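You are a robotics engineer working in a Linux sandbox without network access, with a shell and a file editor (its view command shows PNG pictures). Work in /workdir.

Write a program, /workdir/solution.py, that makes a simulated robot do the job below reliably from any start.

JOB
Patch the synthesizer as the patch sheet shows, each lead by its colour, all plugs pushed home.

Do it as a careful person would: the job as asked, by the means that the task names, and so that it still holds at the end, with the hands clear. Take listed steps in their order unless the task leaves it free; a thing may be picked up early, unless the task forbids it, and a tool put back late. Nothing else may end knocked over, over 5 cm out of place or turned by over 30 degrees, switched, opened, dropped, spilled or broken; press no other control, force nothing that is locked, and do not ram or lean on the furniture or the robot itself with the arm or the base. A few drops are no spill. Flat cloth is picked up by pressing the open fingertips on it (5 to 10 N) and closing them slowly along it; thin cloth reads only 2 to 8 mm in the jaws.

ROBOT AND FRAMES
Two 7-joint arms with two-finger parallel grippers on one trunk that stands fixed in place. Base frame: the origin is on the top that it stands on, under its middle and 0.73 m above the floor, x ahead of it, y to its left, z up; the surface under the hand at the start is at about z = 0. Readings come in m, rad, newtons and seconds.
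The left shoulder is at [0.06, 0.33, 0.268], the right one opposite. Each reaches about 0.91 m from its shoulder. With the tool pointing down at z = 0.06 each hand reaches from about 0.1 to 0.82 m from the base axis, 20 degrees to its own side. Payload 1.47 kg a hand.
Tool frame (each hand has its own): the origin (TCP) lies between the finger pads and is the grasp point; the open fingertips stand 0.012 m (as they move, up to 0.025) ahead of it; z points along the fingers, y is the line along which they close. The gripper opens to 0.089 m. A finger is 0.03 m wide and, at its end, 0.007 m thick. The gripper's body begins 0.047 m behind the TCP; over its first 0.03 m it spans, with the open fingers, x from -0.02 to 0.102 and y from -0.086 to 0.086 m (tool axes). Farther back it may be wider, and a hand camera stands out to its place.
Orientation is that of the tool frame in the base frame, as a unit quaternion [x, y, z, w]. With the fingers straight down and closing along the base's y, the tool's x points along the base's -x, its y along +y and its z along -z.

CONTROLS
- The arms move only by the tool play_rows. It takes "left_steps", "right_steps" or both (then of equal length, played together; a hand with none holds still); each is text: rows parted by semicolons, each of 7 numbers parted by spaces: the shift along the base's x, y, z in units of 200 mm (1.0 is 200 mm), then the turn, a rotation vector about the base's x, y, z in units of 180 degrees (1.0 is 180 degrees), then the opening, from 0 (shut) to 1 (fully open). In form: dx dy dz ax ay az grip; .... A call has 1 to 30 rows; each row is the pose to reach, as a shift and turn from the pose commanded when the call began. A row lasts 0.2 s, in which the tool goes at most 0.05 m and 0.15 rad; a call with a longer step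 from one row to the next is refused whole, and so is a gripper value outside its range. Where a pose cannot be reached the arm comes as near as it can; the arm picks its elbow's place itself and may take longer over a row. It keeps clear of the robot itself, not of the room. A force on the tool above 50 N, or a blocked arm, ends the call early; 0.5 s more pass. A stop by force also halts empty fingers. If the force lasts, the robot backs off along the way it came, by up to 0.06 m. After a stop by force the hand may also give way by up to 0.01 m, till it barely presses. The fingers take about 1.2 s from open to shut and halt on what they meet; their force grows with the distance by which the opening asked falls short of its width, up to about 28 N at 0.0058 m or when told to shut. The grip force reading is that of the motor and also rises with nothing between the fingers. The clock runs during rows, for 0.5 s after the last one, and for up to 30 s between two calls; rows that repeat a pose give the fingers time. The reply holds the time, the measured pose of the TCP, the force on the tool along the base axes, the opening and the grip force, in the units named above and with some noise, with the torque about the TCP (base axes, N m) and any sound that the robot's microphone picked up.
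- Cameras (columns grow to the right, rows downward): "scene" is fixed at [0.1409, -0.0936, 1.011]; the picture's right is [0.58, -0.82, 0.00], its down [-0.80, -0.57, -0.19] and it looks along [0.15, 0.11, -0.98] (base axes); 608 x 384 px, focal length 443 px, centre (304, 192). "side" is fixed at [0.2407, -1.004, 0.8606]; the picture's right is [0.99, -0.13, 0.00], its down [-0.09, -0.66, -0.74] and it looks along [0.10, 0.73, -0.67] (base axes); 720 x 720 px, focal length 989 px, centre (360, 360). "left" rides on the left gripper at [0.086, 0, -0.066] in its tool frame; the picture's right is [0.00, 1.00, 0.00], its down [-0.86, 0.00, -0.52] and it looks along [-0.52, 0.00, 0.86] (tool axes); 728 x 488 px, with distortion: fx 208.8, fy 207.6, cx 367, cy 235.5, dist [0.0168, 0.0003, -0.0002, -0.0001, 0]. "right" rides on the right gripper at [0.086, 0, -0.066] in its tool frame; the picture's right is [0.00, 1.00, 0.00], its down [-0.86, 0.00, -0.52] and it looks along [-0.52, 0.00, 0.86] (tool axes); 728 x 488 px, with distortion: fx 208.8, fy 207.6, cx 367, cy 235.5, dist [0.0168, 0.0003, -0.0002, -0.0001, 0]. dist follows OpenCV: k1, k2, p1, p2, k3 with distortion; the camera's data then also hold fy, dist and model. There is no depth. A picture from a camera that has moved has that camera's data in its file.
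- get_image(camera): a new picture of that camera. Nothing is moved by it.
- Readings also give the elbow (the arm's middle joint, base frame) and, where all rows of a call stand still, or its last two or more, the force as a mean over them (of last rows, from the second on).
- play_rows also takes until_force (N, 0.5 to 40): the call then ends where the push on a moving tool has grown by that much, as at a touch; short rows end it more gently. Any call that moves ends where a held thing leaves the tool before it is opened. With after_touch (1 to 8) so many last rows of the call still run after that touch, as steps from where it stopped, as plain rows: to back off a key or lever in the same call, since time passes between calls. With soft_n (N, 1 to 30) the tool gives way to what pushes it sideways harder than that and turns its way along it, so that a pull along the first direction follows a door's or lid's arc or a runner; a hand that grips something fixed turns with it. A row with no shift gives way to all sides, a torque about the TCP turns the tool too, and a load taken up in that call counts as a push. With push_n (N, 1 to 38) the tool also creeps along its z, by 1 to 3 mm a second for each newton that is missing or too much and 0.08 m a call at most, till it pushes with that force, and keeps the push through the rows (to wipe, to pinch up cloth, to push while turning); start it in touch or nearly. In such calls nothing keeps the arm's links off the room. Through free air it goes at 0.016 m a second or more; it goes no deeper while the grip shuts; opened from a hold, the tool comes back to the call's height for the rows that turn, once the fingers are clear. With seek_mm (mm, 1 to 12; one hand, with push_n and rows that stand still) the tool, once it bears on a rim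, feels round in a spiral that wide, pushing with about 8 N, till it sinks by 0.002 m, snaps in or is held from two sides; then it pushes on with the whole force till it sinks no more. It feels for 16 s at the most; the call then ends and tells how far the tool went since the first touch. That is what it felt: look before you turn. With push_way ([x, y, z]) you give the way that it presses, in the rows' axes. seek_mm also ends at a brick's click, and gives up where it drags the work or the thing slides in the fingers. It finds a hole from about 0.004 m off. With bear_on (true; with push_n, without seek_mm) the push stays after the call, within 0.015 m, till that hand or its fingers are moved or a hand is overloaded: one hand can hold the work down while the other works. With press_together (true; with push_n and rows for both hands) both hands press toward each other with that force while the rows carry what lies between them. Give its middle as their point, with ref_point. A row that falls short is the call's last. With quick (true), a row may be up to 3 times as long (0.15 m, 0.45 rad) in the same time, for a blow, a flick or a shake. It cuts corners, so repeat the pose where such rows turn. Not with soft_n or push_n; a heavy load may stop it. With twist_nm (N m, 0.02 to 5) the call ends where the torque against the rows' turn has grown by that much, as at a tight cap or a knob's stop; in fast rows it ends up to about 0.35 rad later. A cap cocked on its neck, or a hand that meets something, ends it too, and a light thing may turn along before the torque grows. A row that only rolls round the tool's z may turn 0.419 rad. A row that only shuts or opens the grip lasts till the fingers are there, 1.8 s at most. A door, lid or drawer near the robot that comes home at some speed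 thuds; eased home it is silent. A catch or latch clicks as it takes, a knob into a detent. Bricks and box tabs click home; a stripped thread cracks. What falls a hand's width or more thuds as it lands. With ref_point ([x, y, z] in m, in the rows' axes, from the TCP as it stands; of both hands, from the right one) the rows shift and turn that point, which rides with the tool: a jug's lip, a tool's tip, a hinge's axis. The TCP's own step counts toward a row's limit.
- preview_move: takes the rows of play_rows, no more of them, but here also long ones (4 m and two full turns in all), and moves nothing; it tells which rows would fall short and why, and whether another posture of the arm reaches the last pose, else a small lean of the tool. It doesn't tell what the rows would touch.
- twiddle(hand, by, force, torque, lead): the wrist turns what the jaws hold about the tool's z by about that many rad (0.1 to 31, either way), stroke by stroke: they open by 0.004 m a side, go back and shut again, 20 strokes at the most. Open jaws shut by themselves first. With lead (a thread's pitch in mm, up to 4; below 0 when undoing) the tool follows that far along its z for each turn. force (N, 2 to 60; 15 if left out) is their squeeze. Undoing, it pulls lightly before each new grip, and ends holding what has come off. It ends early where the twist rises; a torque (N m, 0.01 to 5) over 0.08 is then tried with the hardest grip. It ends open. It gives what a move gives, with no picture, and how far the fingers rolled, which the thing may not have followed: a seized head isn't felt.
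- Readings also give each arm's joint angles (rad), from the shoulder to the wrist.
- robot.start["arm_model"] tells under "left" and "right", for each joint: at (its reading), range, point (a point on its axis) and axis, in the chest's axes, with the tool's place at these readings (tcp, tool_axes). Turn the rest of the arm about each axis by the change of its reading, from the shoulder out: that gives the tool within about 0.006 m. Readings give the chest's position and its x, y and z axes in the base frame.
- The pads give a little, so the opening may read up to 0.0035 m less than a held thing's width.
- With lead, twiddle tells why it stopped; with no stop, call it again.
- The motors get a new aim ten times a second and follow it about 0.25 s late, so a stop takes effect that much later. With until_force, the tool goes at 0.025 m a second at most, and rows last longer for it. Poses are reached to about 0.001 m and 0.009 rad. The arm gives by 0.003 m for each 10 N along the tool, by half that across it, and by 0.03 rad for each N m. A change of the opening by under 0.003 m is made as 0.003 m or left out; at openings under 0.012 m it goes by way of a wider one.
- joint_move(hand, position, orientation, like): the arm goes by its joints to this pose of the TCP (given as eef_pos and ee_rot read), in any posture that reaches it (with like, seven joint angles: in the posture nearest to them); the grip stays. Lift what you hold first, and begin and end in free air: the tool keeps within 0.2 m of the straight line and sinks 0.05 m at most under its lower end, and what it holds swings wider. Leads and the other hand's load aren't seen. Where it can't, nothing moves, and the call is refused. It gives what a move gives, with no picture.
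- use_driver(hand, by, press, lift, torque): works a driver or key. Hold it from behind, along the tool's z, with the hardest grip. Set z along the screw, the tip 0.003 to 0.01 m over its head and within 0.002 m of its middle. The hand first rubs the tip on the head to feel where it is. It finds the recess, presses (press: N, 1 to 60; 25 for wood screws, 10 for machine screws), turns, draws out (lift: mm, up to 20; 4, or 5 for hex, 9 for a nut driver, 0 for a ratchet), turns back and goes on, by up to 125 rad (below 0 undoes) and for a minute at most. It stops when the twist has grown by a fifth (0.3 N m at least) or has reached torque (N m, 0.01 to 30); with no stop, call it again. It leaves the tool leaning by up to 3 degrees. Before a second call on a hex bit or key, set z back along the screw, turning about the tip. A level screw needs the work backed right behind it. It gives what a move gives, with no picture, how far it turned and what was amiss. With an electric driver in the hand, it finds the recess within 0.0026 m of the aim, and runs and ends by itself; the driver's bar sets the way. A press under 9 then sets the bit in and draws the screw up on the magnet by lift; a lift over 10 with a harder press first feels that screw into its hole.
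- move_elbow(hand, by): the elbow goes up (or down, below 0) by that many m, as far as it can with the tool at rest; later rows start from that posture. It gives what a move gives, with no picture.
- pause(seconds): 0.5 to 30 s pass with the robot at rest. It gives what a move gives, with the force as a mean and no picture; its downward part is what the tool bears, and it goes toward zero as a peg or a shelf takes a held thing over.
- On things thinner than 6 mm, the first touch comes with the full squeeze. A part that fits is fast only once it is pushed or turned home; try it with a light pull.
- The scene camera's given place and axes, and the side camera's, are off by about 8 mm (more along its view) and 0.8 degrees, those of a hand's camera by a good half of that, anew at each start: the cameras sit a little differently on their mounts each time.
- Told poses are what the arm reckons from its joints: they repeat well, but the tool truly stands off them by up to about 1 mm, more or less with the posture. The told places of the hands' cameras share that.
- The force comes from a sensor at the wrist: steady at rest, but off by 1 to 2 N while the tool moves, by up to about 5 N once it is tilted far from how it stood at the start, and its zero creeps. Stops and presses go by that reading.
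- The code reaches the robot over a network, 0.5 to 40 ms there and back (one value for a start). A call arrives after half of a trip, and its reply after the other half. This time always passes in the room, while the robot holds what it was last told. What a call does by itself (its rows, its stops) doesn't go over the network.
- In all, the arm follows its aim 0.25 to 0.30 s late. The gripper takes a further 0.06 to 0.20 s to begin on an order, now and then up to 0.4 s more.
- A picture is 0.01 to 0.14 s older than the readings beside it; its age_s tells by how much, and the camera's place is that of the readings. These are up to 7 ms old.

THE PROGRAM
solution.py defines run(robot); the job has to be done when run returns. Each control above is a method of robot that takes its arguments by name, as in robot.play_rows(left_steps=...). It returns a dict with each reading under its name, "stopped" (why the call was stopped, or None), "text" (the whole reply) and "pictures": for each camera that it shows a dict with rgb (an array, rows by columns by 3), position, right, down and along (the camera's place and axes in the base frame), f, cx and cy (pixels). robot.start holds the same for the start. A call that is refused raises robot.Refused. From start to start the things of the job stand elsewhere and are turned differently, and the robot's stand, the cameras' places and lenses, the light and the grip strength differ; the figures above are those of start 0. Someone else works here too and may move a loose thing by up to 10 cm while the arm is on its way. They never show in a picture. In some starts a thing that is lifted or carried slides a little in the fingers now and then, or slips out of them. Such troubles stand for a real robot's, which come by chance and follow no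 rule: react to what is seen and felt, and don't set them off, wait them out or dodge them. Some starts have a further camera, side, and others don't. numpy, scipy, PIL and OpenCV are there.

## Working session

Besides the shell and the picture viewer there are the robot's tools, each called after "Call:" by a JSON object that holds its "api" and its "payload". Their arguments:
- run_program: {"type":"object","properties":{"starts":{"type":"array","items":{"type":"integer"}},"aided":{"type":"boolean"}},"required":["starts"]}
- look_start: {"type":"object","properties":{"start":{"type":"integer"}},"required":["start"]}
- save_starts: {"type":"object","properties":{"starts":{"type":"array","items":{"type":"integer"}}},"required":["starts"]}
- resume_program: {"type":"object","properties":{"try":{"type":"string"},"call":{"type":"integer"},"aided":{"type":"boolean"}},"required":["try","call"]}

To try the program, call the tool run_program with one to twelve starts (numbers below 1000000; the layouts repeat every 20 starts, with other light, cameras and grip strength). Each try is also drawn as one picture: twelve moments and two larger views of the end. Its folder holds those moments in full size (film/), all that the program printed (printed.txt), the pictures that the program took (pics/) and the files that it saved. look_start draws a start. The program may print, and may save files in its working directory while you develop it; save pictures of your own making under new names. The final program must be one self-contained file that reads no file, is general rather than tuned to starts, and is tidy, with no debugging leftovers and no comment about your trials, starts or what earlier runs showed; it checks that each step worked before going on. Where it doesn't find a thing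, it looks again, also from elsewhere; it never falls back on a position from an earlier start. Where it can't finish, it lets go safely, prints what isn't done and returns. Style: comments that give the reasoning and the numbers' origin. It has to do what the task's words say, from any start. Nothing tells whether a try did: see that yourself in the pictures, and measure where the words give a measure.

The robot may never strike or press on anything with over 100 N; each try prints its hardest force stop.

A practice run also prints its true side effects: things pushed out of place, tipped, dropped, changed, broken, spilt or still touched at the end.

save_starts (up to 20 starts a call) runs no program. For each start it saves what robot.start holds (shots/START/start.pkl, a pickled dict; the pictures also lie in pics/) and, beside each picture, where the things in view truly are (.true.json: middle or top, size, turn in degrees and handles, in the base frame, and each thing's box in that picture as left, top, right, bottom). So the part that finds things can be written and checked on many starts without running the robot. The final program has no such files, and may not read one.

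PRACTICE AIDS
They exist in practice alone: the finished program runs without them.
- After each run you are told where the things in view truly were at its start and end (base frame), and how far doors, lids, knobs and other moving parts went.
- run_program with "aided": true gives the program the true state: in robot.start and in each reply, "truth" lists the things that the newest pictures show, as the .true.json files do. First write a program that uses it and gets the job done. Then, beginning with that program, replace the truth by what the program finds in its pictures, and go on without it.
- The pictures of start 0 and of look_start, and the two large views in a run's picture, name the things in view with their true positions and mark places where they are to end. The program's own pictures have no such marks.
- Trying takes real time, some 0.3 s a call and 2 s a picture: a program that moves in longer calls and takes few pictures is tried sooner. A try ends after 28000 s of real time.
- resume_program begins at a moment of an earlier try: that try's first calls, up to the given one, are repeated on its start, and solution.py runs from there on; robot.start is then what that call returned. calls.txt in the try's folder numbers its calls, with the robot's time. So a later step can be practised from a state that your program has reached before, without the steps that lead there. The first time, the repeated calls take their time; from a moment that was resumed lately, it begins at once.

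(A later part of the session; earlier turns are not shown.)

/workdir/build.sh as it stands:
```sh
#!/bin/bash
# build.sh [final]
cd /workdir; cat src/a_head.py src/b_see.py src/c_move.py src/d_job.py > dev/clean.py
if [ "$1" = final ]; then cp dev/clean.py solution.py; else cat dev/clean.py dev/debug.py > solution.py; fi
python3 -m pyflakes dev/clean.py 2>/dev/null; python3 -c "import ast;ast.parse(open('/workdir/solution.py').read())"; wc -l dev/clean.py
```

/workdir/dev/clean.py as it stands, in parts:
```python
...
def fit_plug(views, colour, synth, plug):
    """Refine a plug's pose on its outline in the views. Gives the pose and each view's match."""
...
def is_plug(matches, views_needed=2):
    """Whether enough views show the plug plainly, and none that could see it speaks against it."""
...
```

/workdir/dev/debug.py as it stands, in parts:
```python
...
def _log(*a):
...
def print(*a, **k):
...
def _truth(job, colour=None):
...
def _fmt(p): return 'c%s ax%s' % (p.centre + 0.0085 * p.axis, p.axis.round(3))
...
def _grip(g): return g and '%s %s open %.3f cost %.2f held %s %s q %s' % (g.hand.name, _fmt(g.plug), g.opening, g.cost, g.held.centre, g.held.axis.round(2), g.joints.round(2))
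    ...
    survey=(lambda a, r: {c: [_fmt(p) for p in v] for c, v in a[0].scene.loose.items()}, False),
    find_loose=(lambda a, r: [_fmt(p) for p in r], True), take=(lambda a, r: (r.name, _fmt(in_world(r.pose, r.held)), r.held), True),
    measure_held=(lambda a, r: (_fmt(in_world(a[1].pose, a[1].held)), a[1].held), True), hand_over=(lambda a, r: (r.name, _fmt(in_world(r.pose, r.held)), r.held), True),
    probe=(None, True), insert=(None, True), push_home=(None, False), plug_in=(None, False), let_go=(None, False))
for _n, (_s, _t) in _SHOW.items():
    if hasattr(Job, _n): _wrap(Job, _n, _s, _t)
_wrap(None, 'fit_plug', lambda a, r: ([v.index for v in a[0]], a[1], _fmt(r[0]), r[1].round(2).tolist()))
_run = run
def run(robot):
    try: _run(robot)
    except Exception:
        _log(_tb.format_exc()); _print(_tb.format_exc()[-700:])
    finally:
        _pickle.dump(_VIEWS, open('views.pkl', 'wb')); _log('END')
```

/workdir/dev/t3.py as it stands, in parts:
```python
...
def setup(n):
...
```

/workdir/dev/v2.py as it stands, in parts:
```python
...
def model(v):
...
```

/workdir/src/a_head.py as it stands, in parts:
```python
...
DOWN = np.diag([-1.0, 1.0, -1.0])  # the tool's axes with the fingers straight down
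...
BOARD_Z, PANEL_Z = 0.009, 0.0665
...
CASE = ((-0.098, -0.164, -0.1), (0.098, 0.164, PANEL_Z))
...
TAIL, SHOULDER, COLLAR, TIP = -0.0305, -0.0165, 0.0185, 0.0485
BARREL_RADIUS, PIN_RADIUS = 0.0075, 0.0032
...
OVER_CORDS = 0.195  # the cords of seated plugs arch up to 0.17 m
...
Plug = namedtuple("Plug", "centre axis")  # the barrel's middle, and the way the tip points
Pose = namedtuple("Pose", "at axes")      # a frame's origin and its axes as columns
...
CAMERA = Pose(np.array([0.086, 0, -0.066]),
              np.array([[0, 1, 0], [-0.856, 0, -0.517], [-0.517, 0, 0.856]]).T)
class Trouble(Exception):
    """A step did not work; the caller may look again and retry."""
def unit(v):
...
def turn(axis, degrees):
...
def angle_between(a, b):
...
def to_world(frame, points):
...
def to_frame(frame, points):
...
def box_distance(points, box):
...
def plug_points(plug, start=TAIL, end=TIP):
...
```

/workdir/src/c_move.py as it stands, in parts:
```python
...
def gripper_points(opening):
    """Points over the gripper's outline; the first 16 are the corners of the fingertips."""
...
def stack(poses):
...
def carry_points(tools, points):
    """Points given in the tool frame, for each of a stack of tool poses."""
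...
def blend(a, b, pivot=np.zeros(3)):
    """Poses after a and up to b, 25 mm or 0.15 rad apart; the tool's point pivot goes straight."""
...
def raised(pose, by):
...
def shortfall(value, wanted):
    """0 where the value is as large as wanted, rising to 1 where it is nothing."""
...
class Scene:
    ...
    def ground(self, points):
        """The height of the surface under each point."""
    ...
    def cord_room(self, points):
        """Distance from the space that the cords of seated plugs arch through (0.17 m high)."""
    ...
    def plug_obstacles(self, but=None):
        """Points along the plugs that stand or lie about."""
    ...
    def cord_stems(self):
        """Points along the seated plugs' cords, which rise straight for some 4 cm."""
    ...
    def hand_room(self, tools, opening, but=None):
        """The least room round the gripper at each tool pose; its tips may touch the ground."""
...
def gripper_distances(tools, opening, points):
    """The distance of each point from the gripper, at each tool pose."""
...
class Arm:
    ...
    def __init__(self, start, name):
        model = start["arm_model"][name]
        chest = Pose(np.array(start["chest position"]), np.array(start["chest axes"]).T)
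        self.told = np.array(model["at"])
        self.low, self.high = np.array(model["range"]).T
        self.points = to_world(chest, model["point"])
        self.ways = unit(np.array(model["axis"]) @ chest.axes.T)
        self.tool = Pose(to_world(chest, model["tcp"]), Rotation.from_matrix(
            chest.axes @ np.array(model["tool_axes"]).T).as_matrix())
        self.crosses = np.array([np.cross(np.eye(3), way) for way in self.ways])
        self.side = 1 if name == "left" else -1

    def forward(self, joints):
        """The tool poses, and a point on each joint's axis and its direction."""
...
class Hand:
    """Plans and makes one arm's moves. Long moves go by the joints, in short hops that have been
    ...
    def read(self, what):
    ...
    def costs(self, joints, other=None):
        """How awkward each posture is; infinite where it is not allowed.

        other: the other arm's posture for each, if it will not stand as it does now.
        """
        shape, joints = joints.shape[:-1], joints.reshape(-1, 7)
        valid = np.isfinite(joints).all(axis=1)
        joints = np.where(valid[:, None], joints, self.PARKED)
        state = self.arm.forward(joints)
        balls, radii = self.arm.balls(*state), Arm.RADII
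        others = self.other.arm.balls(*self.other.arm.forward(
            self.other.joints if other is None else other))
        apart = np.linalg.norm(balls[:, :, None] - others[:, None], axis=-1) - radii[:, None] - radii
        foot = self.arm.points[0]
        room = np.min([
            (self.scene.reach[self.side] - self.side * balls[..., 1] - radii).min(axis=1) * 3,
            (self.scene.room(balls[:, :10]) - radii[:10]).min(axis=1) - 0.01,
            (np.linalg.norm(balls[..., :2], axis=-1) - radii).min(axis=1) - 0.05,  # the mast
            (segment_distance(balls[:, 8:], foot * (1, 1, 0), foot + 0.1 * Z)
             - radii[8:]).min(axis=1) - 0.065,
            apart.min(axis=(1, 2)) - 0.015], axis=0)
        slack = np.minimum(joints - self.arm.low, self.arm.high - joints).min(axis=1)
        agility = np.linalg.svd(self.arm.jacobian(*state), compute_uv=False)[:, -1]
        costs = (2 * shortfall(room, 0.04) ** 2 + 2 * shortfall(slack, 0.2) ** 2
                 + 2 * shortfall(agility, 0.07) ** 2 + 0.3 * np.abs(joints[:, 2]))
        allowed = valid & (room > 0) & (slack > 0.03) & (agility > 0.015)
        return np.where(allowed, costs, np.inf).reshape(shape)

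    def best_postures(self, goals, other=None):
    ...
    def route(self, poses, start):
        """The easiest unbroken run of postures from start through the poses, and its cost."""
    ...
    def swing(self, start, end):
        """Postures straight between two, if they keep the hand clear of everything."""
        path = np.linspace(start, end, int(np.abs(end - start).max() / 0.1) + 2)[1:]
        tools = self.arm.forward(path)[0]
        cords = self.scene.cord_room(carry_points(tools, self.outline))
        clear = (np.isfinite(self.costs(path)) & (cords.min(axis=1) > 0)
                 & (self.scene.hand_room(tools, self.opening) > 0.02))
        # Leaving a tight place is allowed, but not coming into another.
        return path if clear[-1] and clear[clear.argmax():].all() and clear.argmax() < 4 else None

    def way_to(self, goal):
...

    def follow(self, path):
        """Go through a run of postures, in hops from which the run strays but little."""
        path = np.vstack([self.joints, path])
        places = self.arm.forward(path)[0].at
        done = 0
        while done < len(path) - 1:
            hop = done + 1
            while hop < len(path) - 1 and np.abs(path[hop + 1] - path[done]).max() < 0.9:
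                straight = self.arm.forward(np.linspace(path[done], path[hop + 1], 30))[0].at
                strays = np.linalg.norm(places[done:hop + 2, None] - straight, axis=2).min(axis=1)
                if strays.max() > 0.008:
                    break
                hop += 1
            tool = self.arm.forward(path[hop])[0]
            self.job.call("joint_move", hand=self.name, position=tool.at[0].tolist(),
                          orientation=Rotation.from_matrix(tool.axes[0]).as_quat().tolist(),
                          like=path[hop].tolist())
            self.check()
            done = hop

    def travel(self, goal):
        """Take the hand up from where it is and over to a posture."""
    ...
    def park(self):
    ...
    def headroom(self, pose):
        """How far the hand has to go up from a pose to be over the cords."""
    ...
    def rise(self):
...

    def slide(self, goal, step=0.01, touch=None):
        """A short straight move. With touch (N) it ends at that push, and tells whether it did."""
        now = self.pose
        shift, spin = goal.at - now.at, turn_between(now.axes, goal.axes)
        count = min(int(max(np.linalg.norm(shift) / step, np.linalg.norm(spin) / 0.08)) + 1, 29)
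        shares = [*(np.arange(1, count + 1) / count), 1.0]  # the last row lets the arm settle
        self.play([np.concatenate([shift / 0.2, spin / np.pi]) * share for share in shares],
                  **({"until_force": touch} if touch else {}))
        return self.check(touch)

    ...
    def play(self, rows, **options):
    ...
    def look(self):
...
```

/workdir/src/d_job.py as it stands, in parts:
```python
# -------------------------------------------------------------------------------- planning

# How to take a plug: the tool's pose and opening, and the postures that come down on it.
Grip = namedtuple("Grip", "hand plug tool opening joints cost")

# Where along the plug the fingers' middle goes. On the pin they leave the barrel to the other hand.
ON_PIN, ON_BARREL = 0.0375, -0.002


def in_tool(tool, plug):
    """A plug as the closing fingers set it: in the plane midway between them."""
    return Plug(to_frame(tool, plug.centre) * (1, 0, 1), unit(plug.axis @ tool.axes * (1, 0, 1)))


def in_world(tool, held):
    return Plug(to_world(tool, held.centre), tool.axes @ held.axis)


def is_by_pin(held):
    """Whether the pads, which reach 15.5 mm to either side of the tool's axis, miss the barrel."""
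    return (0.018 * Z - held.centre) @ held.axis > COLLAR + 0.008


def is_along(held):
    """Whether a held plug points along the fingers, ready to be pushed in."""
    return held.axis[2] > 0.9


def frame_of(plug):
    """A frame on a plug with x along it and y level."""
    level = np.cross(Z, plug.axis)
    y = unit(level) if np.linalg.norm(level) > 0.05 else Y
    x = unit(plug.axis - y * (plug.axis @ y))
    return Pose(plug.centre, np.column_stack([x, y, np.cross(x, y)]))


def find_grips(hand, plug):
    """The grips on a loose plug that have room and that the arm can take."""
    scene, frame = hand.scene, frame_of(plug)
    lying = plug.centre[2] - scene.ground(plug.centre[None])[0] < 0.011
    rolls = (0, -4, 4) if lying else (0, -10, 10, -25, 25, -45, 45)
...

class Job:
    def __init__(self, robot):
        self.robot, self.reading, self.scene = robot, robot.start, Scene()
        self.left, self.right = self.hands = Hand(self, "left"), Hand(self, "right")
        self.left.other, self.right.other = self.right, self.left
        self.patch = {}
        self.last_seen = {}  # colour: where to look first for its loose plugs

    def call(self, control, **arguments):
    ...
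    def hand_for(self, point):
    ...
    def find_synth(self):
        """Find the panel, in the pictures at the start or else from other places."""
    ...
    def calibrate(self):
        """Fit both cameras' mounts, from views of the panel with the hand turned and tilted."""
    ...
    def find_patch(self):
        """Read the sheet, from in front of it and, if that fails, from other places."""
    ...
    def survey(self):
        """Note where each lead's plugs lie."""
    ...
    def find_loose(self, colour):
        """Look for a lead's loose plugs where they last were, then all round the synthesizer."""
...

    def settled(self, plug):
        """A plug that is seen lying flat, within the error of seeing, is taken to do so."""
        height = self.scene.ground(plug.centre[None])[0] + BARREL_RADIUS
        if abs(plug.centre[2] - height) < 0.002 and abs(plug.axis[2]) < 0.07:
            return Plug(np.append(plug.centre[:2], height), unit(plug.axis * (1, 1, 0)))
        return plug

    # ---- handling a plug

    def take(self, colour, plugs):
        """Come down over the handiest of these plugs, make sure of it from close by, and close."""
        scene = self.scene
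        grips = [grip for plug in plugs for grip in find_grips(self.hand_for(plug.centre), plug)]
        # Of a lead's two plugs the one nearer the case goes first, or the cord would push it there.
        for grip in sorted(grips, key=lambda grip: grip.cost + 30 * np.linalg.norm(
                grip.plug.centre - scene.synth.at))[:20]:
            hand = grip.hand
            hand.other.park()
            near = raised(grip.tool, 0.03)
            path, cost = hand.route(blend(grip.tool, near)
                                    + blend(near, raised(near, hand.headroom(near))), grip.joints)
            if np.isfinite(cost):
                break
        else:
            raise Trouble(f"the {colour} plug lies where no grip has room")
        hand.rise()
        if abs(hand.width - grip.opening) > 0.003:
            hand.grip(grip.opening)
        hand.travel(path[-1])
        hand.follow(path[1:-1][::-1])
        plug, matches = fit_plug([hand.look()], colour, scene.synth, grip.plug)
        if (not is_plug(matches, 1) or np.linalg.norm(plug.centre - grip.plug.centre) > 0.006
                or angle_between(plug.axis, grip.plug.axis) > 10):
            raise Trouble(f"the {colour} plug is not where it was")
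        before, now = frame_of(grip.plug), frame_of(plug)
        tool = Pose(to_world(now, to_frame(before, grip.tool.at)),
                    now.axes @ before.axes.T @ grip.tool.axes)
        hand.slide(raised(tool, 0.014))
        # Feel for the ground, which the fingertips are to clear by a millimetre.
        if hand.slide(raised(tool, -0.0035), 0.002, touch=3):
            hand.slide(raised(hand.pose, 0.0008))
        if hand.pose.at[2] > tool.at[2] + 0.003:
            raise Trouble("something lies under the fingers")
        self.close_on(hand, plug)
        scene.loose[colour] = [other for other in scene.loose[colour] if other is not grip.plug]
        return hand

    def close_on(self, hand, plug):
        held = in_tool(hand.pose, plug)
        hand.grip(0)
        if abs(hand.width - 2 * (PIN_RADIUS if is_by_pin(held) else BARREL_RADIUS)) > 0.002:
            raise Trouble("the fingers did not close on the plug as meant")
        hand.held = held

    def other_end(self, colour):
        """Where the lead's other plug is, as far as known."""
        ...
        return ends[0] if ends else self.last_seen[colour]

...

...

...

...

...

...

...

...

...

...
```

View /workdir/mine/z.png

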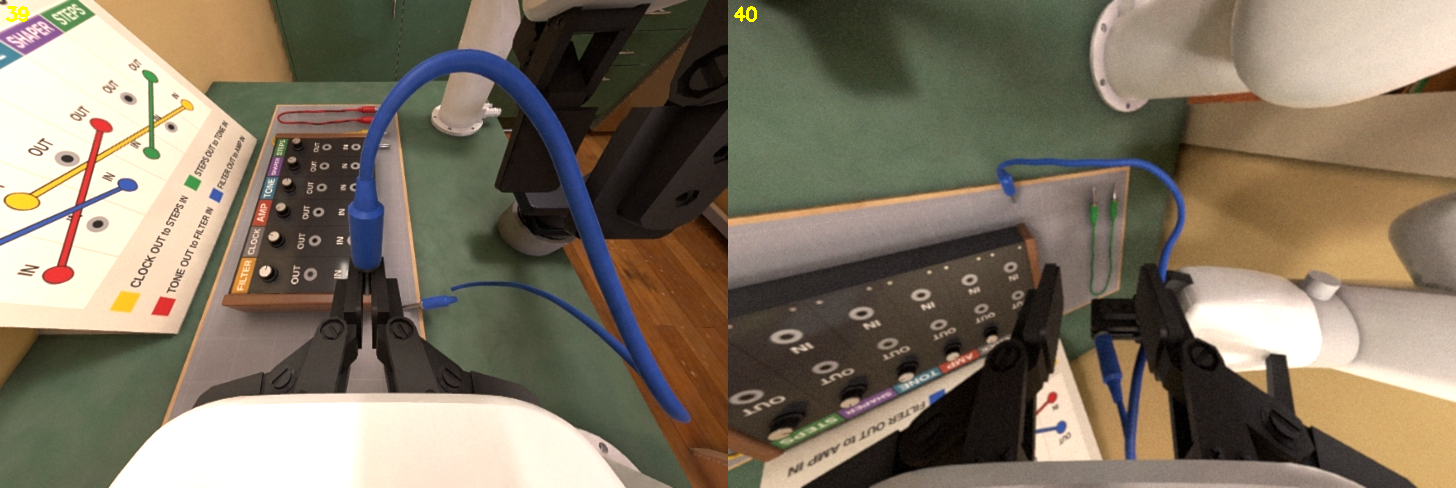

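```bash
cd /workdir; python3 - <<'E'
p='src/c_move.py'; s=open(p).read()
s=s.replace('''        self.low, self.high = np.array(model["range"]).T
''','''        self.low, self.high = np.array(model["range"]).T
        self.high[3] = 3.04  # folded farther, the elbow brings the arm too near itself
''')
s=s.replace('''        foot = self.arm.points[0]
''','''        apart[:, 11:, 11:] = np.inf  # the grippers may meet; their outlines are checked instead
        foot = self.arm.points[0]
''')
s=s.replace('''        cords = self.scene.cord_room(carry_points(tools, self.outline))
        clear = (np.isfinite(self.costs(path)) & (cords.min(axis=1) > 0)
''','''        cords = self.scene.cord_room(carry_points(tools, self.outline))
        apart = gripper_distances(tools, self.opening, to_world(self.other.pose, self.other.outline))
        clear = (np.isfinite(self.costs(path)) & (cords.min(axis=1) > 0) & (apart.min(axis=1) > 0.02)
''')
s=s.replace('''    def follow(self, path):
        """Go through a run of postures, in hops from which the run strays but little."""''','''    def follow(self, path, stray=0.008):
        """Go through a run of postures, in hops from which the run strays but little."""''')
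s=s.replace("if strays.max() > 0.008:","if strays.max() > stray:")
s=s.replace('''    def slide(self, goal, step=0.01, touch=None):''','''    def glide(self, goal, pivot=np.zeros(3)):
        """A straight move that is too long to leave the elbow to the robot."""
        path, cost = self.route(blend(self.pose, goal, pivot), self.joints)
        if not np.isfinite(cost):
            raise Trouble(f"the {self.name} arm has no room for a straight move")
        self.follow(path, 0.002)

    def slide(self, goal, step=0.01, touch=None):''')
open(p,'w').write(s)

p='src/d_job.py'; s=open(p).read()
head='''# -------------------------------------------------------------------------------- planning

# How to take a plug: the tool's pose and opening, the arm's posture, and the plug in the tool.
Grip = namedtuple("Grip", "hand plug tool opening joints held cost")

# Kinds of grip: the lean over the cord, the station along the plug, and the hand's turn.
# Leaning far, the fingers' corner takes the rear of the barrel and the plug can go straight in.
LEANING = [(lean, -0.010, 0) for lean in (40, 45, 50, 55, 60)]
STEEP = list(itertools.product((-25, -12, 0, 12, 25), [-0.004], (0, 180)))
BY_PIN = list(itertools.product((-25, -12, 0, 12, 25), [0.036], (0, 180)))

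HOVER = 0.015  # the plug's tip over the panel when a carry ends


def in_tool(tool, plug):
    """A plug as the closing fingers set it: in the plane midway between them."""
    return Plug(to_frame(tool, plug.centre) * (1, 0, 1), unit(plug.axis @ tool.axes * (1, 0, 1)))


def in_world(tool, held):
    return Plug(to_world(tool, held.centre), tool.axes @ held.axis)


def compose(frame, pose):
    return Pose(to_world(frame, pose.at), frame.axes @ pose.axes)


def backed(tool, by):
    return Pose(tool.at - by * tool.axes[:, 2], tool.axes)


def frame_of(plug):
    """A frame on a plug with x along it and y level."""
    level = np.cross(Z, plug.axis)
    y = unit(level) if np.linalg.norm(level) > 0.05 else Y
    x = unit(plug.axis - y * (plug.axis @ y))
    return Pose(plug.centre, np.column_stack([x, y, np.cross(x, y)]))


def find_grips(hand, plug, kinds):
    """The grips of these kinds that have room and that the arm can take, best first."""
    scene, frame = hand.scene, frame_of(plug)
    lying = plug.centre[2] - scene.ground(plug.centre[None])[0] < 0.011
    rolls = (0, -4, 4) if lying else (0, -10, 10, -25, 25, -45, 45)
    if abs(plug.axis[2]) > 0.7:
        rolls = range(-180, 180, 20)
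    tools, costs, grips = [], [], []
    for (lean, station, flip), roll, skew in itertools.product(kinds, rolls, (0, -8, 8)):
        # A skewed hand swivels the plug into line as it closes.
        axes = frame.axes @ turn(Z, skew) @ turn(X, roll) @ turn(Y, 180 - lean) @ turn(Z, 180)
        # The plug's axis crosses the pads at this point, 12 mm above their lowest corner.
        x, slope = -0.0105 * np.clip(lean / 35, -1, 1), np.radians(abs(lean))
        cross = np.array([x, 0, 0.025 - (0.012 - (0.0155 - abs(x)) * np.sin(slope)) / np.cos(slope)])
        tools.append(Pose(plug.centre + station * plug.axis - axes @ cross, axes @ turn(Z, flip)))
        costs.append(0.04 * abs(skew) + 0.01 * abs(roll)
                     + 0.02 * abs(lean - (54 if kinds is LEANING else 0)))
    tools = stack(tools)
    for opening in (0.030, 0.023):
        tips = carry_points(tools, gripper_points(opening)[:16])
        lift = np.maximum((scene.ground(tips) + 0.001 - tips[..., 2]).max(axis=1), 0)
        depths = 0.012 - lift * frame.axes[2, 2]
        poses = Pose(tools.at + lift[:, None] * Z, tools.axes)
        fit = np.flatnonzero((depths > 0.0042) & (lift < 0.012))
        room = scene.hand_room(Pose(poses.at[fit], poses.axes[fit]), opening, plug)
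        fit, room = fit[room > 0.003], room[room > 0.003]
        if not len(fit):
            continue
        joints, awkward = hand.best_postures(Pose(poses.at[fit], poses.axes[fit]), Hand.PARKED[None])
        totals = (np.array(costs)[fit] + awkward + 3 * shortfall(room, 0.009)
                  + 4 * shortfall(depths[fit], 0.007) + 0.5 * (opening < 0.03))
        for i, posture, total in zip(fit, joints, totals):
            if np.isfinite(total):
                tool = Pose(poses.at[i], poses.axes[i])
                grips.append(Grip(hand, plug, tool, opening, posture, in_tool(tool, plug), total))
    return sorted(grips, key=lambda grip: grip.cost)


def plan_descent(grip):
    """The postures that come straight down from over the cords to 3 cm above a grip, or None."""
    hand, near = grip.hand, raised(grip.tool, 0.03)
    first = blend(grip.tool, near)
    path, cost = hand.route(first + blend(near, raised(near, hand.headroom(near))), grip.joints)
    return path[len(first) - 1:][::-1] if np.isfinite(cost) else None


def upright(held, place, yaw):
    """The tool pose that stands a held plug upright with its tip at a place."""
    tilt = np.degrees(np.arctan2(held.axis[0], held.axis[2]))
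    axes = turn(Z, yaw) @ DOWN @ turn(Y, -tilt)
    return Pose(place - axes @ (held.centre + TIP * held.axis), axes)


def carry_route(hand, start, joints, goal, held, floor, but=None):
    """Postures that take a held plug from one tool pose to another, and their cost.

    Above the height floor the way is kept as low as there is room for, if need be by a bow
    toward the robot, as a high way would hoist the lead's other plug.
    """
    scene, lifts, ways = hand.scene, np.arange(0, 0.24, 0.015), []
    straight = blend(start, goal, held.centre)
    heights = np.array([to_world(pose, held.centre)[2] for pose in straight])
    stems = np.concatenate([scene.plug_obstacles(but), scene.cord_stems()])
    for bow in (0, 0.03, 0.06) if not floor else (0,):
        poses = [Pose(pose.at - bow * np.sin(np.pi * (i + 1) / len(straight)) * X, pose.axes)
                 for i, pose in enumerate(straight)]
        tools = stack([raised(pose, lift) for pose in poses for lift in lifts])
        plug = carry_points(tools, plug_points(held))
        apart = np.linalg.norm(plug[:, ::3, None] - stems, axis=-1).min(axis=(1, 2), initial=np.inf)
        bent = gripper_distances(tools, 0.015, scene.cord_stems()).min(axis=1, initial=np.inf)
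        room = np.min([scene.hand_room(tools, 0.015, but), scene.room(plug).min(axis=1) - 0.005,
                       apart - 0.01, bent + 0.005], axis=0).reshape(len(poses), -1)
        # Near its end the way needs no more room than the end itself has.
        needed = np.minimum(0.018, room[-1, 0] - 0.002 + 0.004 * np.arange(len(poses))[::-1])
        tight = (room < needed[:, None]) | (plug[..., 2].min(axis=1) < floor).reshape(room.shape)
        least = np.where(tight.any(axis=1), len(lifts) - tight[:, ::-1].argmax(axis=1), 0) * 0.015
        wanted = heights + np.maximum(least, np.append(least[1:], 0))
        # Go up once and down once.
        wanted = np.minimum(np.maximum.accumulate(wanted), np.maximum.accumulate(wanted[::-1])[::-1])
        marks = [start, raised(start, max(wanted[0] - heights[0], 0.025)),
                 *(raised(pose, max(lift, 0.025 - 0.008 * i))
                   if i < 4 else raised(pose, lift)
                   for i, (pose, lift) in enumerate(zip(poses, wanted - heights))), goal]
        ways.append((20 * (wanted.max() - heights[-1]) * (not floor) + 8 * bow, marks))
    detour, marks = min(ways, key=lambda way: way[0])
    path, cost = hand.route([pose for a, b in zip(marks, marks[1:]) for pose in blend(a, b)], joints)
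    return path, cost + detour


def plan_carry(hand, start, joints, held, jack, floor, but=None):
    """The best way from a tool pose to the hover over a jack, its cost and the hand's yaw there."""
    scene, place, yaws = hand.scene, hand.scene.jack(jack), np.arange(-180, 180, 10)
    tools = stack([upright(held, place + (COLLAR - TIP) * Z, yaw) for yaw in yaws])
    room = scene.hand_room(tools, 0.027, but)
    bent = shortfall(gripper_distances(tools, 0.027, scene.cord_stems()), 0.02).sum(axis=1)
    over_panel = scene.ground(carry_points(tools, CAMERA.at[None]))[:, 0] > BOARD_Z
    postures, costs = hand.best_postures(tools, Hand.PARKED[None])
    costs += (3 * shortfall(room, 0.01) + 0.1 * bent + 0.5 * over_panel
              + 0.3 * np.nan_to_num(np.abs(postures[:, 6] - joints[6])))
    costs[room < 0.003] = np.inf
    plans = [(np.inf, None, None)]
    for i in np.argsort(costs)[:10]:
        if costs[i] < plans[-1][0]:
            goal = upright(held, place + HOVER * Z, yaws[i])
            path, cost = carry_route(hand, start, joints, goal, held, floor, but)
            if costs[i] + cost < plans[-1][0]:
                plans.append((costs[i] + cost, path, yaws[i]))
            if len(plans) > 2:
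                break
    return plans[-1]


def along_plug(held):
    """In the holder's frame, its pose with the fingers along the barrel, 13 mm short of the collar."""
    axes = np.column_stack([np.cross(Y, held.axis), Y, held.axis])
    return Pose(held.centre + (0.0055 - 0.025) * held.axis, axes)


def vice_poses(held):
    """In the holder's frame, the other hand's poses on the pin, 8 mm clear of the collar.

    It closes at right angles to the holder, so its pads set the plug in just that plane in which
    it can slide between the holder's.
    """
    return [Pose(held.centre + 0.042 * held.axis - 0.014 * z,
                 np.column_stack([held.axis, np.cross(z, held.axis), z])) for z in (Y, -Y)]


def plan_meetings(holder, other_end):
    """Postures for the holder and for the other hand, 8 cm short of which of the vice poses.

    The plug and the other hand form a V over the cords. The best meeting comes first.
    """
    held, along = holder.held, along_plug(holder.held)
    tools, vices, choices, costs = [], [], [], []
    for choice, vice in enumerate(vice_poses(held)):
        down, across = unit(held.axis + vice.axes[:, 2]), unit(held.axis - vice.axes[:, 2])
        own = np.column_stack([across, np.cross(down, across), down])
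        points = np.concatenate([holder.outline, to_world(vice, gripper_points(0.04))]) - held.centre
        for bearing, tilt, lean in itertools.product(range(50, 131, 20), (-15, 0, 15), range(-40, 41, 20)):
            axes = turn(Z, holder.side * bearing) @ turn(Y, tilt) @ turn(X, lean) @ DOWN @ own.T
            if axes[2, 2] > -0.25:
                continue
            for x, y in itertools.product((0.29, 0.36), (-0.08, 0, 0.08)):
                place = np.array([x, holder.scene.synth.at[1] + y, OVER_CORDS - (points @ axes[2]).min()])
                tools.append(Pose(place - axes @ held.centre, axes))
                vices.append(backed(compose(tools[-1], vice), 0.08))
                choices.append(choice)
                costs.append(6 * np.linalg.norm(place - other_end))
    before, awkward = holder.best_postures(stack(tools))
    costs = costs + awkward + 0.3 * np.nan_to_num(np.abs(before - holder.joints).max(axis=1))
    fit = np.argsort(costs)[:min(200, np.isfinite(costs).sum())]
    if not len(fit):
        return []
    after, later = holder.best_postures(stack([compose(tools[i], along) for i in fit]))
    helping, also = holder.other.best_postures(stack([vices[i] for i in fit]), before[fit])
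    totals = costs[fit] + later + also + np.nan_to_num(np.abs(after - before[fit]).max(axis=1)) ** 2 / 4
    return [(before[fit[k]], helping[k], choices[fit[k]])
            for k in np.argsort(totals)[:30] if np.isfinite(totals[k])]


# --------------------------------------------------------------------------------- the job

'''
a=s.index('class Job:'); b=s.index('    # ---- handling a plug')
tail='''    # ---- handling a plug

    def choose_grip(self, plugs, kinds):
        grips = [grip for plug in plugs for grip in find_grips(self.hand_for(plug.centre), plug, kinds)]
        return next((grip for grip in sorted(grips, key=lambda grip: grip.cost)[:12]
                     if plan_descent(grip) is not None), None)

    def choose_direct(self, plugs, jacks):
        """The best grip and jack for taking one of a lead's plugs straight there, or None."""
        plans = []
        for plug in plugs:
            tried = []
            for grip in find_grips(self.hand_for(plug.centre), plug, LEANING):
                # Of the many like grips, try a few that differ in the wrist's turn or in their lean.
                kind = (grip.joints[6] > 0, round(grip.held.axis[0], 1))
                if kind not in tried and len(tried) < 3 and plan_descent(grip) is not None:
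                    tried.append(kind)
                    for jack in jacks:
                        cost = plan_carry(grip.hand, grip.tool, grip.joints, grip.held, jack, 0, plug)[0]
                        # The lead's other plug should not be dragged toward the case.
                        drag = max(np.linalg.norm(other.centre - self.scene.jack(jack))
                                   if other is not plug else 0 for other in plugs)
                        inner = np.linalg.norm(plug.centre - self.scene.synth.at)
                        plans.append((grip.cost + cost + 30 * max(drag - 0.3, 0) + 60 * inner, grip, jack))
        cost, grip, jack = min(plans, key=lambda plan: plan[0], default=(np.inf, None, None))
        return (grip, jack) if np.isfinite(cost) else None

    def take(self, grip, colour):
        """Come down over a plug, make sure of it from close by, and close on it."""
        hand, scene, path = grip.hand, self.scene, plan_descent(grip)
        if abs(hand.width - grip.opening) > 0.003:
            hand.grip(grip.opening)
        hand.travel(path[0])
        hand.follow(path[1:])
        plug, matches = fit_plug([hand.look()], colour, scene.synth, grip.plug)
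        if (not is_plug(matches, 1) or np.linalg.norm(plug.centre - grip.plug.centre) > 0.006
                or angle_between(plug.axis, grip.plug.axis) > 10):
            raise Trouble(f"the {colour} plug is not where it was")
        before, now = frame_of(grip.plug), frame_of(plug)
        tool = Pose(to_world(now, to_frame(before, grip.tool.at)),
                    now.axes @ before.axes.T @ grip.tool.axes)
        hand.slide(raised(tool, 0.014))
        # Feel for the ground, which the fingertips are to clear by a millimetre.
        if hand.slide(raised(tool, -0.0035), 0.002, touch=3):
            hand.slide(raised(hand.pose, 0.0008))
        if hand.pose.at[2] > tool.at[2] + 0.003:
            raise Trouble("something lies under the fingers")
        hand.grip(0)
        on_pin = (to_world(tool, 0.02 * Z) - plug.centre) @ plug.axis > COLLAR + 0.005
        if abs(hand.width - 2 * (PIN_RADIUS if on_pin else BARREL_RADIUS)) > 0.003:
            raise Trouble(f"the fingers did not close on the {colour} plug")
        hand.held = in_tool(hand.pose, plug)
        scene.loose[colour] = [other for other in scene.loose[colour] if other is not grip.plug]

    def draw_out(self, hand, colour):
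        """Lay the held plug down 5 cm away, where it has the most room."""
        scene, plug = self.scene, in_world(hand.pose, hand.held)
        shifts = np.array([0.05 * turn(Z, bearing) @ X for bearing in range(0, 360, 15)])
        points = plug_points(plug, TAIL, COLLAR) + shifts[:, None] + 0.04 * Z
        apart = np.linalg.norm(points[:, :, None] - scene.plug_obstacles(), axis=-1)
        room = box_distance(to_frame(scene.synth, points), CASE).min(axis=1)
        shift = shifts[np.minimum(room, apart.min(axis=(1, 2), initial=1)).argmax()]
        goal = Pose(hand.pose.at + shift, hand.pose.axes)
        self.last_seen[colour] = plug.centre + shift
        hand.slide(raised(hand.pose, 0.01))
        hand.glide(raised(goal, 0.01))
        hand.slide(raised(goal, -0.01), 0.002, touch=3)
        hand.held = None
        hand.grip(0.023)
        hand.rise()

    def tether(self, colour):
        return next((jack for jack, own in self.scene.seated.items() if own == colour), None)

    def regrip(self, hand, colour):
        """While the other hand holds the pin like a vice, swing the fingers in line with the plug."""
        vice, tether = hand.other, self.tether(colour)
        other_end = self.scene.jack(tether) + 0.05 * Z if tether else self.last_seen[colour]
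        vice.grip(0.04)
        hand.rise()
        for holding, helping, choice in plan_meetings(hand, other_end):
            path = hand.way_to(holding)
            if path is not None:
                break
        else:
            raise Trouble("the hands find no place to meet")
        hand.follow(path)
        path = vice.way_to(helping)
        if path is None:
            raise Trouble("the other hand cannot come to the plug")
        vice.follow(path)
        self.probe(colour, True)
        on_pin = compose(hand.pose, vice_poses(hand.held)[choice])
        vice.glide(backed(on_pin, 0.03))
        if vice.slide(on_pin, 0.005, touch=6):
            raise Trouble("something is in the other hand's way")
        vice.grip(0)
        if not 0.004 < vice.width < 0.017:
            raise Trouble("the other hand did not get the pin")
        plug = in_world(vice.pose, in_tool(vice.pose, in_world(hand.pose, hand.held)))
        self.probe(colour, True)
        along, pivot = compose(hand.pose, along_plug(in_tool(hand.pose, plug))), hand.held.centre
        hand.held = None
        hand.grip(0.026)
        hand.glide(along, pivot)
        hand.slide(along)
        self.probe(colour, True)
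        hand.grip(0)
        if abs(hand.width - 2 * BARREL_RADIUS) > 0.003:
            raise Trouble("the fingers did not close on the barrel again")
        hand.held = in_tool(hand.pose, plug)
        vice.grip(0.03)
        vice.glide(backed(vice.pose, 0.07))
        vice.park()
        self.probe(colour, True)

    def insert(self, hand, colour, jack, floor):
        scene, place = self.scene, self.scene.jack(jack)
        _, path, yaw = plan_carry(hand, hand.pose, hand.joints, hand.held, jack, floor)
        if path is None:
            raise Trouble("the arm cannot carry the plug to its jack")
        hand.follow(path)
        hand.slide(upright(hand.held, place + 0.004 * Z, yaw), 0.004, touch=4)
        self.probe(colour, True)
        hand.play([np.zeros(6)] * 5, push_n=16, seek_mm=5, push_way=[0, 0, -1])
        self.probe(colour, True)
        snapped = "snap" in self.reading["text"]
        plug = in_world(hand.pose, hand.held)
        if plug.centre[2] - TIP > PANEL_Z - 0.008:
            raise Trouble("the plug does not find its jack")
        hand.held = None
        scene.seated[jack] = colour
        hand.grip(0.026)
        if not snapped:
            self.push_home(hand, jack, yaw)
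        self.probe(colour, True)
        hand.rise()

    def probe(self, colour, look=False):
        pass

    def push_home(self, hand, jack, yaw):
        """Push a standing plug by its shoulder, with the fingers half closed on either side."""
        home = Pose(self.scene.jack(jack) + (COLLAR - SHOULDER + 0.025) * Z, turn(Z, yaw) @ DOWN)
        hand.glide(raised(home, 0.022), 0.025 * Z)
        hand.slide(raised(home, 0.022))
        hand.grip(0.0105)
        hand.play([np.zeros(6)] * 20, push_n=30, soft_n=3)
        hand.grip(0.026)

    def let_go(self, hand, colour):
        """After trouble: lay down what the hand holds and take it up out of the way."""
        raise RuntimeError("stop")

    def plug_in(self, colour):
        """Put one of a lead's loose plugs into one of its empty jacks."""
        jacks = [jack for jack in self.patch[colour] if jack not in self.scene.seated]
        plugs = self.find_loose(colour)
        for hand in self.hands:
            hand.park()
        direct = self.choose_direct(plugs, jacks) if len(jacks) == 2 else None
        if direct:
            grip, jack = direct
            self.take(grip, colour)
            self.insert(grip.hand, colour, jack, 0)
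            return
        grip = self.choose_grip(plugs, LEANING + STEEP)
        if grip:
            self.take(grip, colour)
            self.regrip(grip.hand, colour)
            jack = min(jacks, key=lambda jack: np.linalg.norm(self.scene.jack(jack) - grip.plug.centre))
            self.insert(grip.hand, colour, jack, OVER_CORDS)
            return
        grip = self.choose_grip(plugs, BY_PIN)
        if not grip:
            raise Trouble("its plug lies where no grip has room")
        self.take(grip, colour)
        self.draw_out(grip.hand, colour)

    def patch_lead(self, colour):
        for _ in range(6):
            if all(jack in self.scene.seated for jack in self.patch[colour]):
                return
            try:
                self.plug_in(colour)
            except Trouble as trouble:
                print(f"The {colour} lead: {trouble}.")
                for hand in self.hands:
                    if hand.held is not None:
                        self.let_go(hand, colour)
                    if hand.width < 0.018:
                        hand.grip(0.028)
                    hand.rise()

    def do(self):
        self.find_synth()
        self.calibrate()
        self.find_patch()
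        self.survey()
        self.patch_all()

    def patch_all(self):
        scene = self.scene
        # The leads that lie far out go first, while there is still a low way over the panel.
        order = sorted(self.patch, key=lambda colour: (
            -round(np.linalg.norm(self.last_seen.get(colour, scene.synth.at) - scene.synth.at) / 0.28 - 0.5),
            self.last_seen.get(colour, scene.synth.at)[1]))
        for colour in order:
            self.patch_lead(colour)
        for hand in self.hands:
            hand.park()


def run(robot):
    Job(robot).do()
'''
open(p,'w').write(head+s[a:b]+tail)
p='dev/debug.py'; s=open(p).read()
a=s.index("    find_loose=("); b=s.index("for _n, (_s, _t)")
s=s[:a]+'''    find_loose=(lambda a, r: [_fmt(p) for p in r], True), take=(lambda a, r: _fmt(in_world(a[1].hand.pose, a[1].hand.held)), True),
    choose_direct=(lambda a, r: r and (_grip(r[0]), r[1]), False), choose_grip=(lambda a, r: _grip(r), False), draw_out=(None, True),
    regrip=(None, False), insert=(None, True), push_home=(None, False), plug_in=(None, False), let_go=(None, False))
def _probe(self, colour, look=False):
    for h in self.hands:
        if h.held is not None:
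            if look: h.look()
            _log('  probe', _fmt(in_world(h.pose, h.held)), _truth(self, colour)); return
    _log('  probe', _truth(self, colour))
Job.probe = _probe
'''+s[b:]
# snapshots for resuming
s=s.replace("_run = run\n",'''_plug_in = Job.plug_in; _SNAP = []
def _snap(self, colour):
    sc = self.scene
    _SNAP.append(dict(clock=self.reading['clock'], synth=tuple(sc.synth), sheet=tuple(sc.sheet), seated=dict(sc.seated), loose={c: [tuple(p) for p in v] for c, v in sc.loose.items()}, reach=dict(sc.reach),
                      patch=self.patch, last=dict(self.last_seen), cams=[(h.camera.mount, h.camera.gains) for h in self.hands]))
    _pickle.dump(_SNAP, open('snaps.pkl', 'wb')); _log('SNAP', len(_SNAP) - 1, 'clock', self.reading['clock'])
    return _plug_in(self, colour)
Job.plug_in = _snap
_RESUME = None
def _resumed(robot):
    job = Job(robot); d = _pickle.loads(_RESUME); sc = job.scene
    sc.synth, sc.sheet, sc.seated, sc.reach, job.patch, job.last_seen = Pose(*d['synth']), Pose(*d['sheet']), d['seated'], d['reach'], d['patch'], d['last']
    sc.loose = {c: [Plug(*p) for p in v] for c, v in d['loose'].items()}
    for h, (m, g) in zip(job.hands, d['cams']): h.camera.mount, h.camera.gains = m, g
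    job.patch_all()
_run = run
''').replace("try: _run(robot)","try: (_resumed if robot.start['clock'] > 1 else _run)(robot)")
open(p,'w').write(s)
E
./build.sh; cat > dev/h4.py <<'E'
exec(open('dev/t3.py').read().split("if __name__")[0])
P={'red': [('OUT', 3), ('IN', 0)], 'green': [('OUT', 5), ('IN', 3)], 'yellow': [('OUT', 1), ('IN', 5)], 'blue': [('OUT', 0), ('IN', 2)]}
for n in map(int,sys.argv[1:]):
    job=setup(n); sc=job.scene; print(n,sc.synth.at)
    for c in P:
        t=time.time(); d=job.choose_direct(sc.loose[c],P[c])
        if d:
            g,j=d; cost,path,yaw=plan_carry(g.hand,g.tool,g.joints,g.held,j,0,g.plug); tz=carry_points(g.hand.arm.forward(path)[0],(g.held.centre+TIP*g.held.axis)[None])[:,0]
            print(c,'%.1fs'%(time.time()-t),j,'y%.3f'%to_frame(sc.synth,g.plug.centre)[1],'grip %.1f carry %.1f yaw %d tipz %.3f'%(g.cost,cost,yaw,tz[:,2].max()),path[-1].round(1))
            sc.loose[c]=[p for p in sc.loose[c] if p is not g.plug]; sc.seated[j]=c
        else: print(c,'no direct'); j=P[c][0]; sc.seated[j]=c
        g=job.choose_grip(sc.loose[c],LEANING+STEEP); j2=[k for k in P[c] if k!=j][0]
        if g:
            h=g.hand; h.held=g.held; job.reading[h.name+'_joint angles']=plan_descent(g)[0]; job.reading[h.name+'_gripper_width']=0.015
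            t=time.time(); M=plan_meetings(h,sc.jack(j)+0.05*Z)
            if M:
                a,b,ch=M[0]; T=h.arm.forward(a)[0]; pl=in_world(Pose(T.at[0],T.axes[0]),g.held); print('    %.1fs'%(time.time()-t),g.held.axis.round(2),len(M),pl.centre,pl.axis.round(1),a.round(1),b.round(1),h.way_to(a) is not None)
            else: print('    no meeting')
            h.held=None; job.reading[h.name+'_joint angles']=Hand.PARKED; job.reading[h.name+'_gripper_width']=0.03
        else: print('    no grip', job.choose_grip(sc.loose[c],BY_PIN) is not None)
        sc.loose[c]=[]; sc.seated[j2]=c
E
python3 dev/h4.py 0 1 2
```

```text
1561 dev/clean.py
0 [ 0.37  -0.023  0.   ]
red 24.5s ('OUT', 3) y-0.288 grip 1.1 carry 1.3 yaw -10 tipz 0.104 [ 1.  -0.2 -0.   2.6 -0.8  0.7 -1.4]
    0.4s [-0.91 -0.    0.42] 30 [ 0.36  -0.103  0.239] [-0.7  0.6 -0.3] [ 0.1 -0.9  0.3  2.8  1.1  0.8  0.1] [ 0.5 -0.2 -0.   2.3  0.9  1.1  2.4] True
green 31.5s ('IN', 3) y0.288 grip 1.6 carry 1.7 yaw -10 tipz 0.097 [ 1.2 -0.1 -0.   2.5 -1.2  0.6 -1.2]
    0.4s [-0.91 -0.    0.42] 30 [ 0.36  -0.023  0.239] [-0.9 -0.3 -0.3] [ 0.4 -0.4  0.3  2.6  1.2  0.7 -0.1] [ 0.3 -0.7 -0.   2.7  0.9  1.1  2.6] True
yellow 13.8s ('IN', 5) y-0.237 grip 0.8 carry 1.2 yaw -30 tipz 0.102 [ 1.1 -0.4 -0.   2.8 -0.8  1.  -1. ]
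    no grip True
blue 12.2s ('IN', 2) y0.237 grip 0.8 carry 1.7 yaw 0 tipz 0.093 [ 1.2 -0.2 -0.   2.6 -1.1  0.8 -1.1]
    no grip True
1 [0.369 0.027 0.   ]
red 17.4s ('OUT', 3) y-0.288 grip 0.8 carry 1.2 yaw 0 tipz 0.104 [ 1.  -0.1 -0.   2.5 -1.   0.6 -1.3]
    0.4s [-0.91 -0.    0.42] 30 [ 0.36  -0.053  0.239] [-0.9  0.3 -0.3] [ 0.5 -0.6 -0.   2.7  1.   0.8 -0.1] [ 0.2 -0.6  0.3  2.6  1.1  1.   2.6] True
green 35.4s ('IN', 3) y0.288 grip 1.4 carry 2.2 yaw -70 tipz 0.115 [ 0.4 -0.4  0.6  2.8  1.1  0.4  1.9]
    0.4s [-0.91 -0.    0.42] 30 [0.36  0.027 0.239] [-0.9 -0.3 -0.3] [ 0.2 -0.5  0.3  2.6  1.1  0.9 -0.2] [ 0.5 -0.6 -0.   2.6  0.9  0.9  2.7] True
yellow 10.5s ('IN', 5) y-0.237 grip 0.8 carry 1.3 yaw -20 tipz 0.108 [ 1.2 -0.3 -0.   2.7 -0.9  1.  -1. ]
    no grip True
blue 12.5s ('IN', 2) y0.237 grip 1.2 carry 2.2 yaw 0 tipz 0.093 [ 1.2 -0.4 -0.   2.8 -1.1  0.7 -1.1]
    no grip True
2 [ 0.368 -0.081  0.   ]
red 31.1s ('OUT', 3) y-0.288 grip 0.8 carry 1.4 yaw 170 tipz 0.103 [ 0.4  0.2 -0.   2.   0.3  1.4  0.4]
    0.4s [-0.98 -0.    0.21] 30 [ 0.36  -0.161  0.239] [-0.9  0.3 -0.3] [-0.3 -0.9  0.3  2.8  1.2  1.2 -0.4] [ 0.5 -0.3  0.3  2.4  1.1  0.7  2.8] True
green 20.6s ('IN', 3) y0.288 grip 0.8 carry 1.5 yaw -10 tipz 0.097 [ 1.2  0.1 -0.   2.3 -1.   0.7 -1.3]
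    0.4s [-0.98 -0.    0.21] 30 [ 0.29  -0.081  0.239] [-0.9 -0.3 -0.3] [ 0.2 -0.7  0.9  2.6  1.5  0.5  0. ] [-0.5 -1.1  0.3  2.8  1.   1.8  2.3] True
yellow 15.3s ('IN', 5) y-0.237 grip 1.1 carry 1.4 yaw -50 tipz 0.105 [ 0.9 -0.5 -0.   2.8 -0.6  1.  -1. ]
    no grip True
blue 11.4s ('IN', 2) y0.237 grip 0.7 carry 1.4 yaw -10 tipz 0.093 [ 1.2 -0.1 -0.   2.5 -1.   0.6 -1.3]
    no grip True
```

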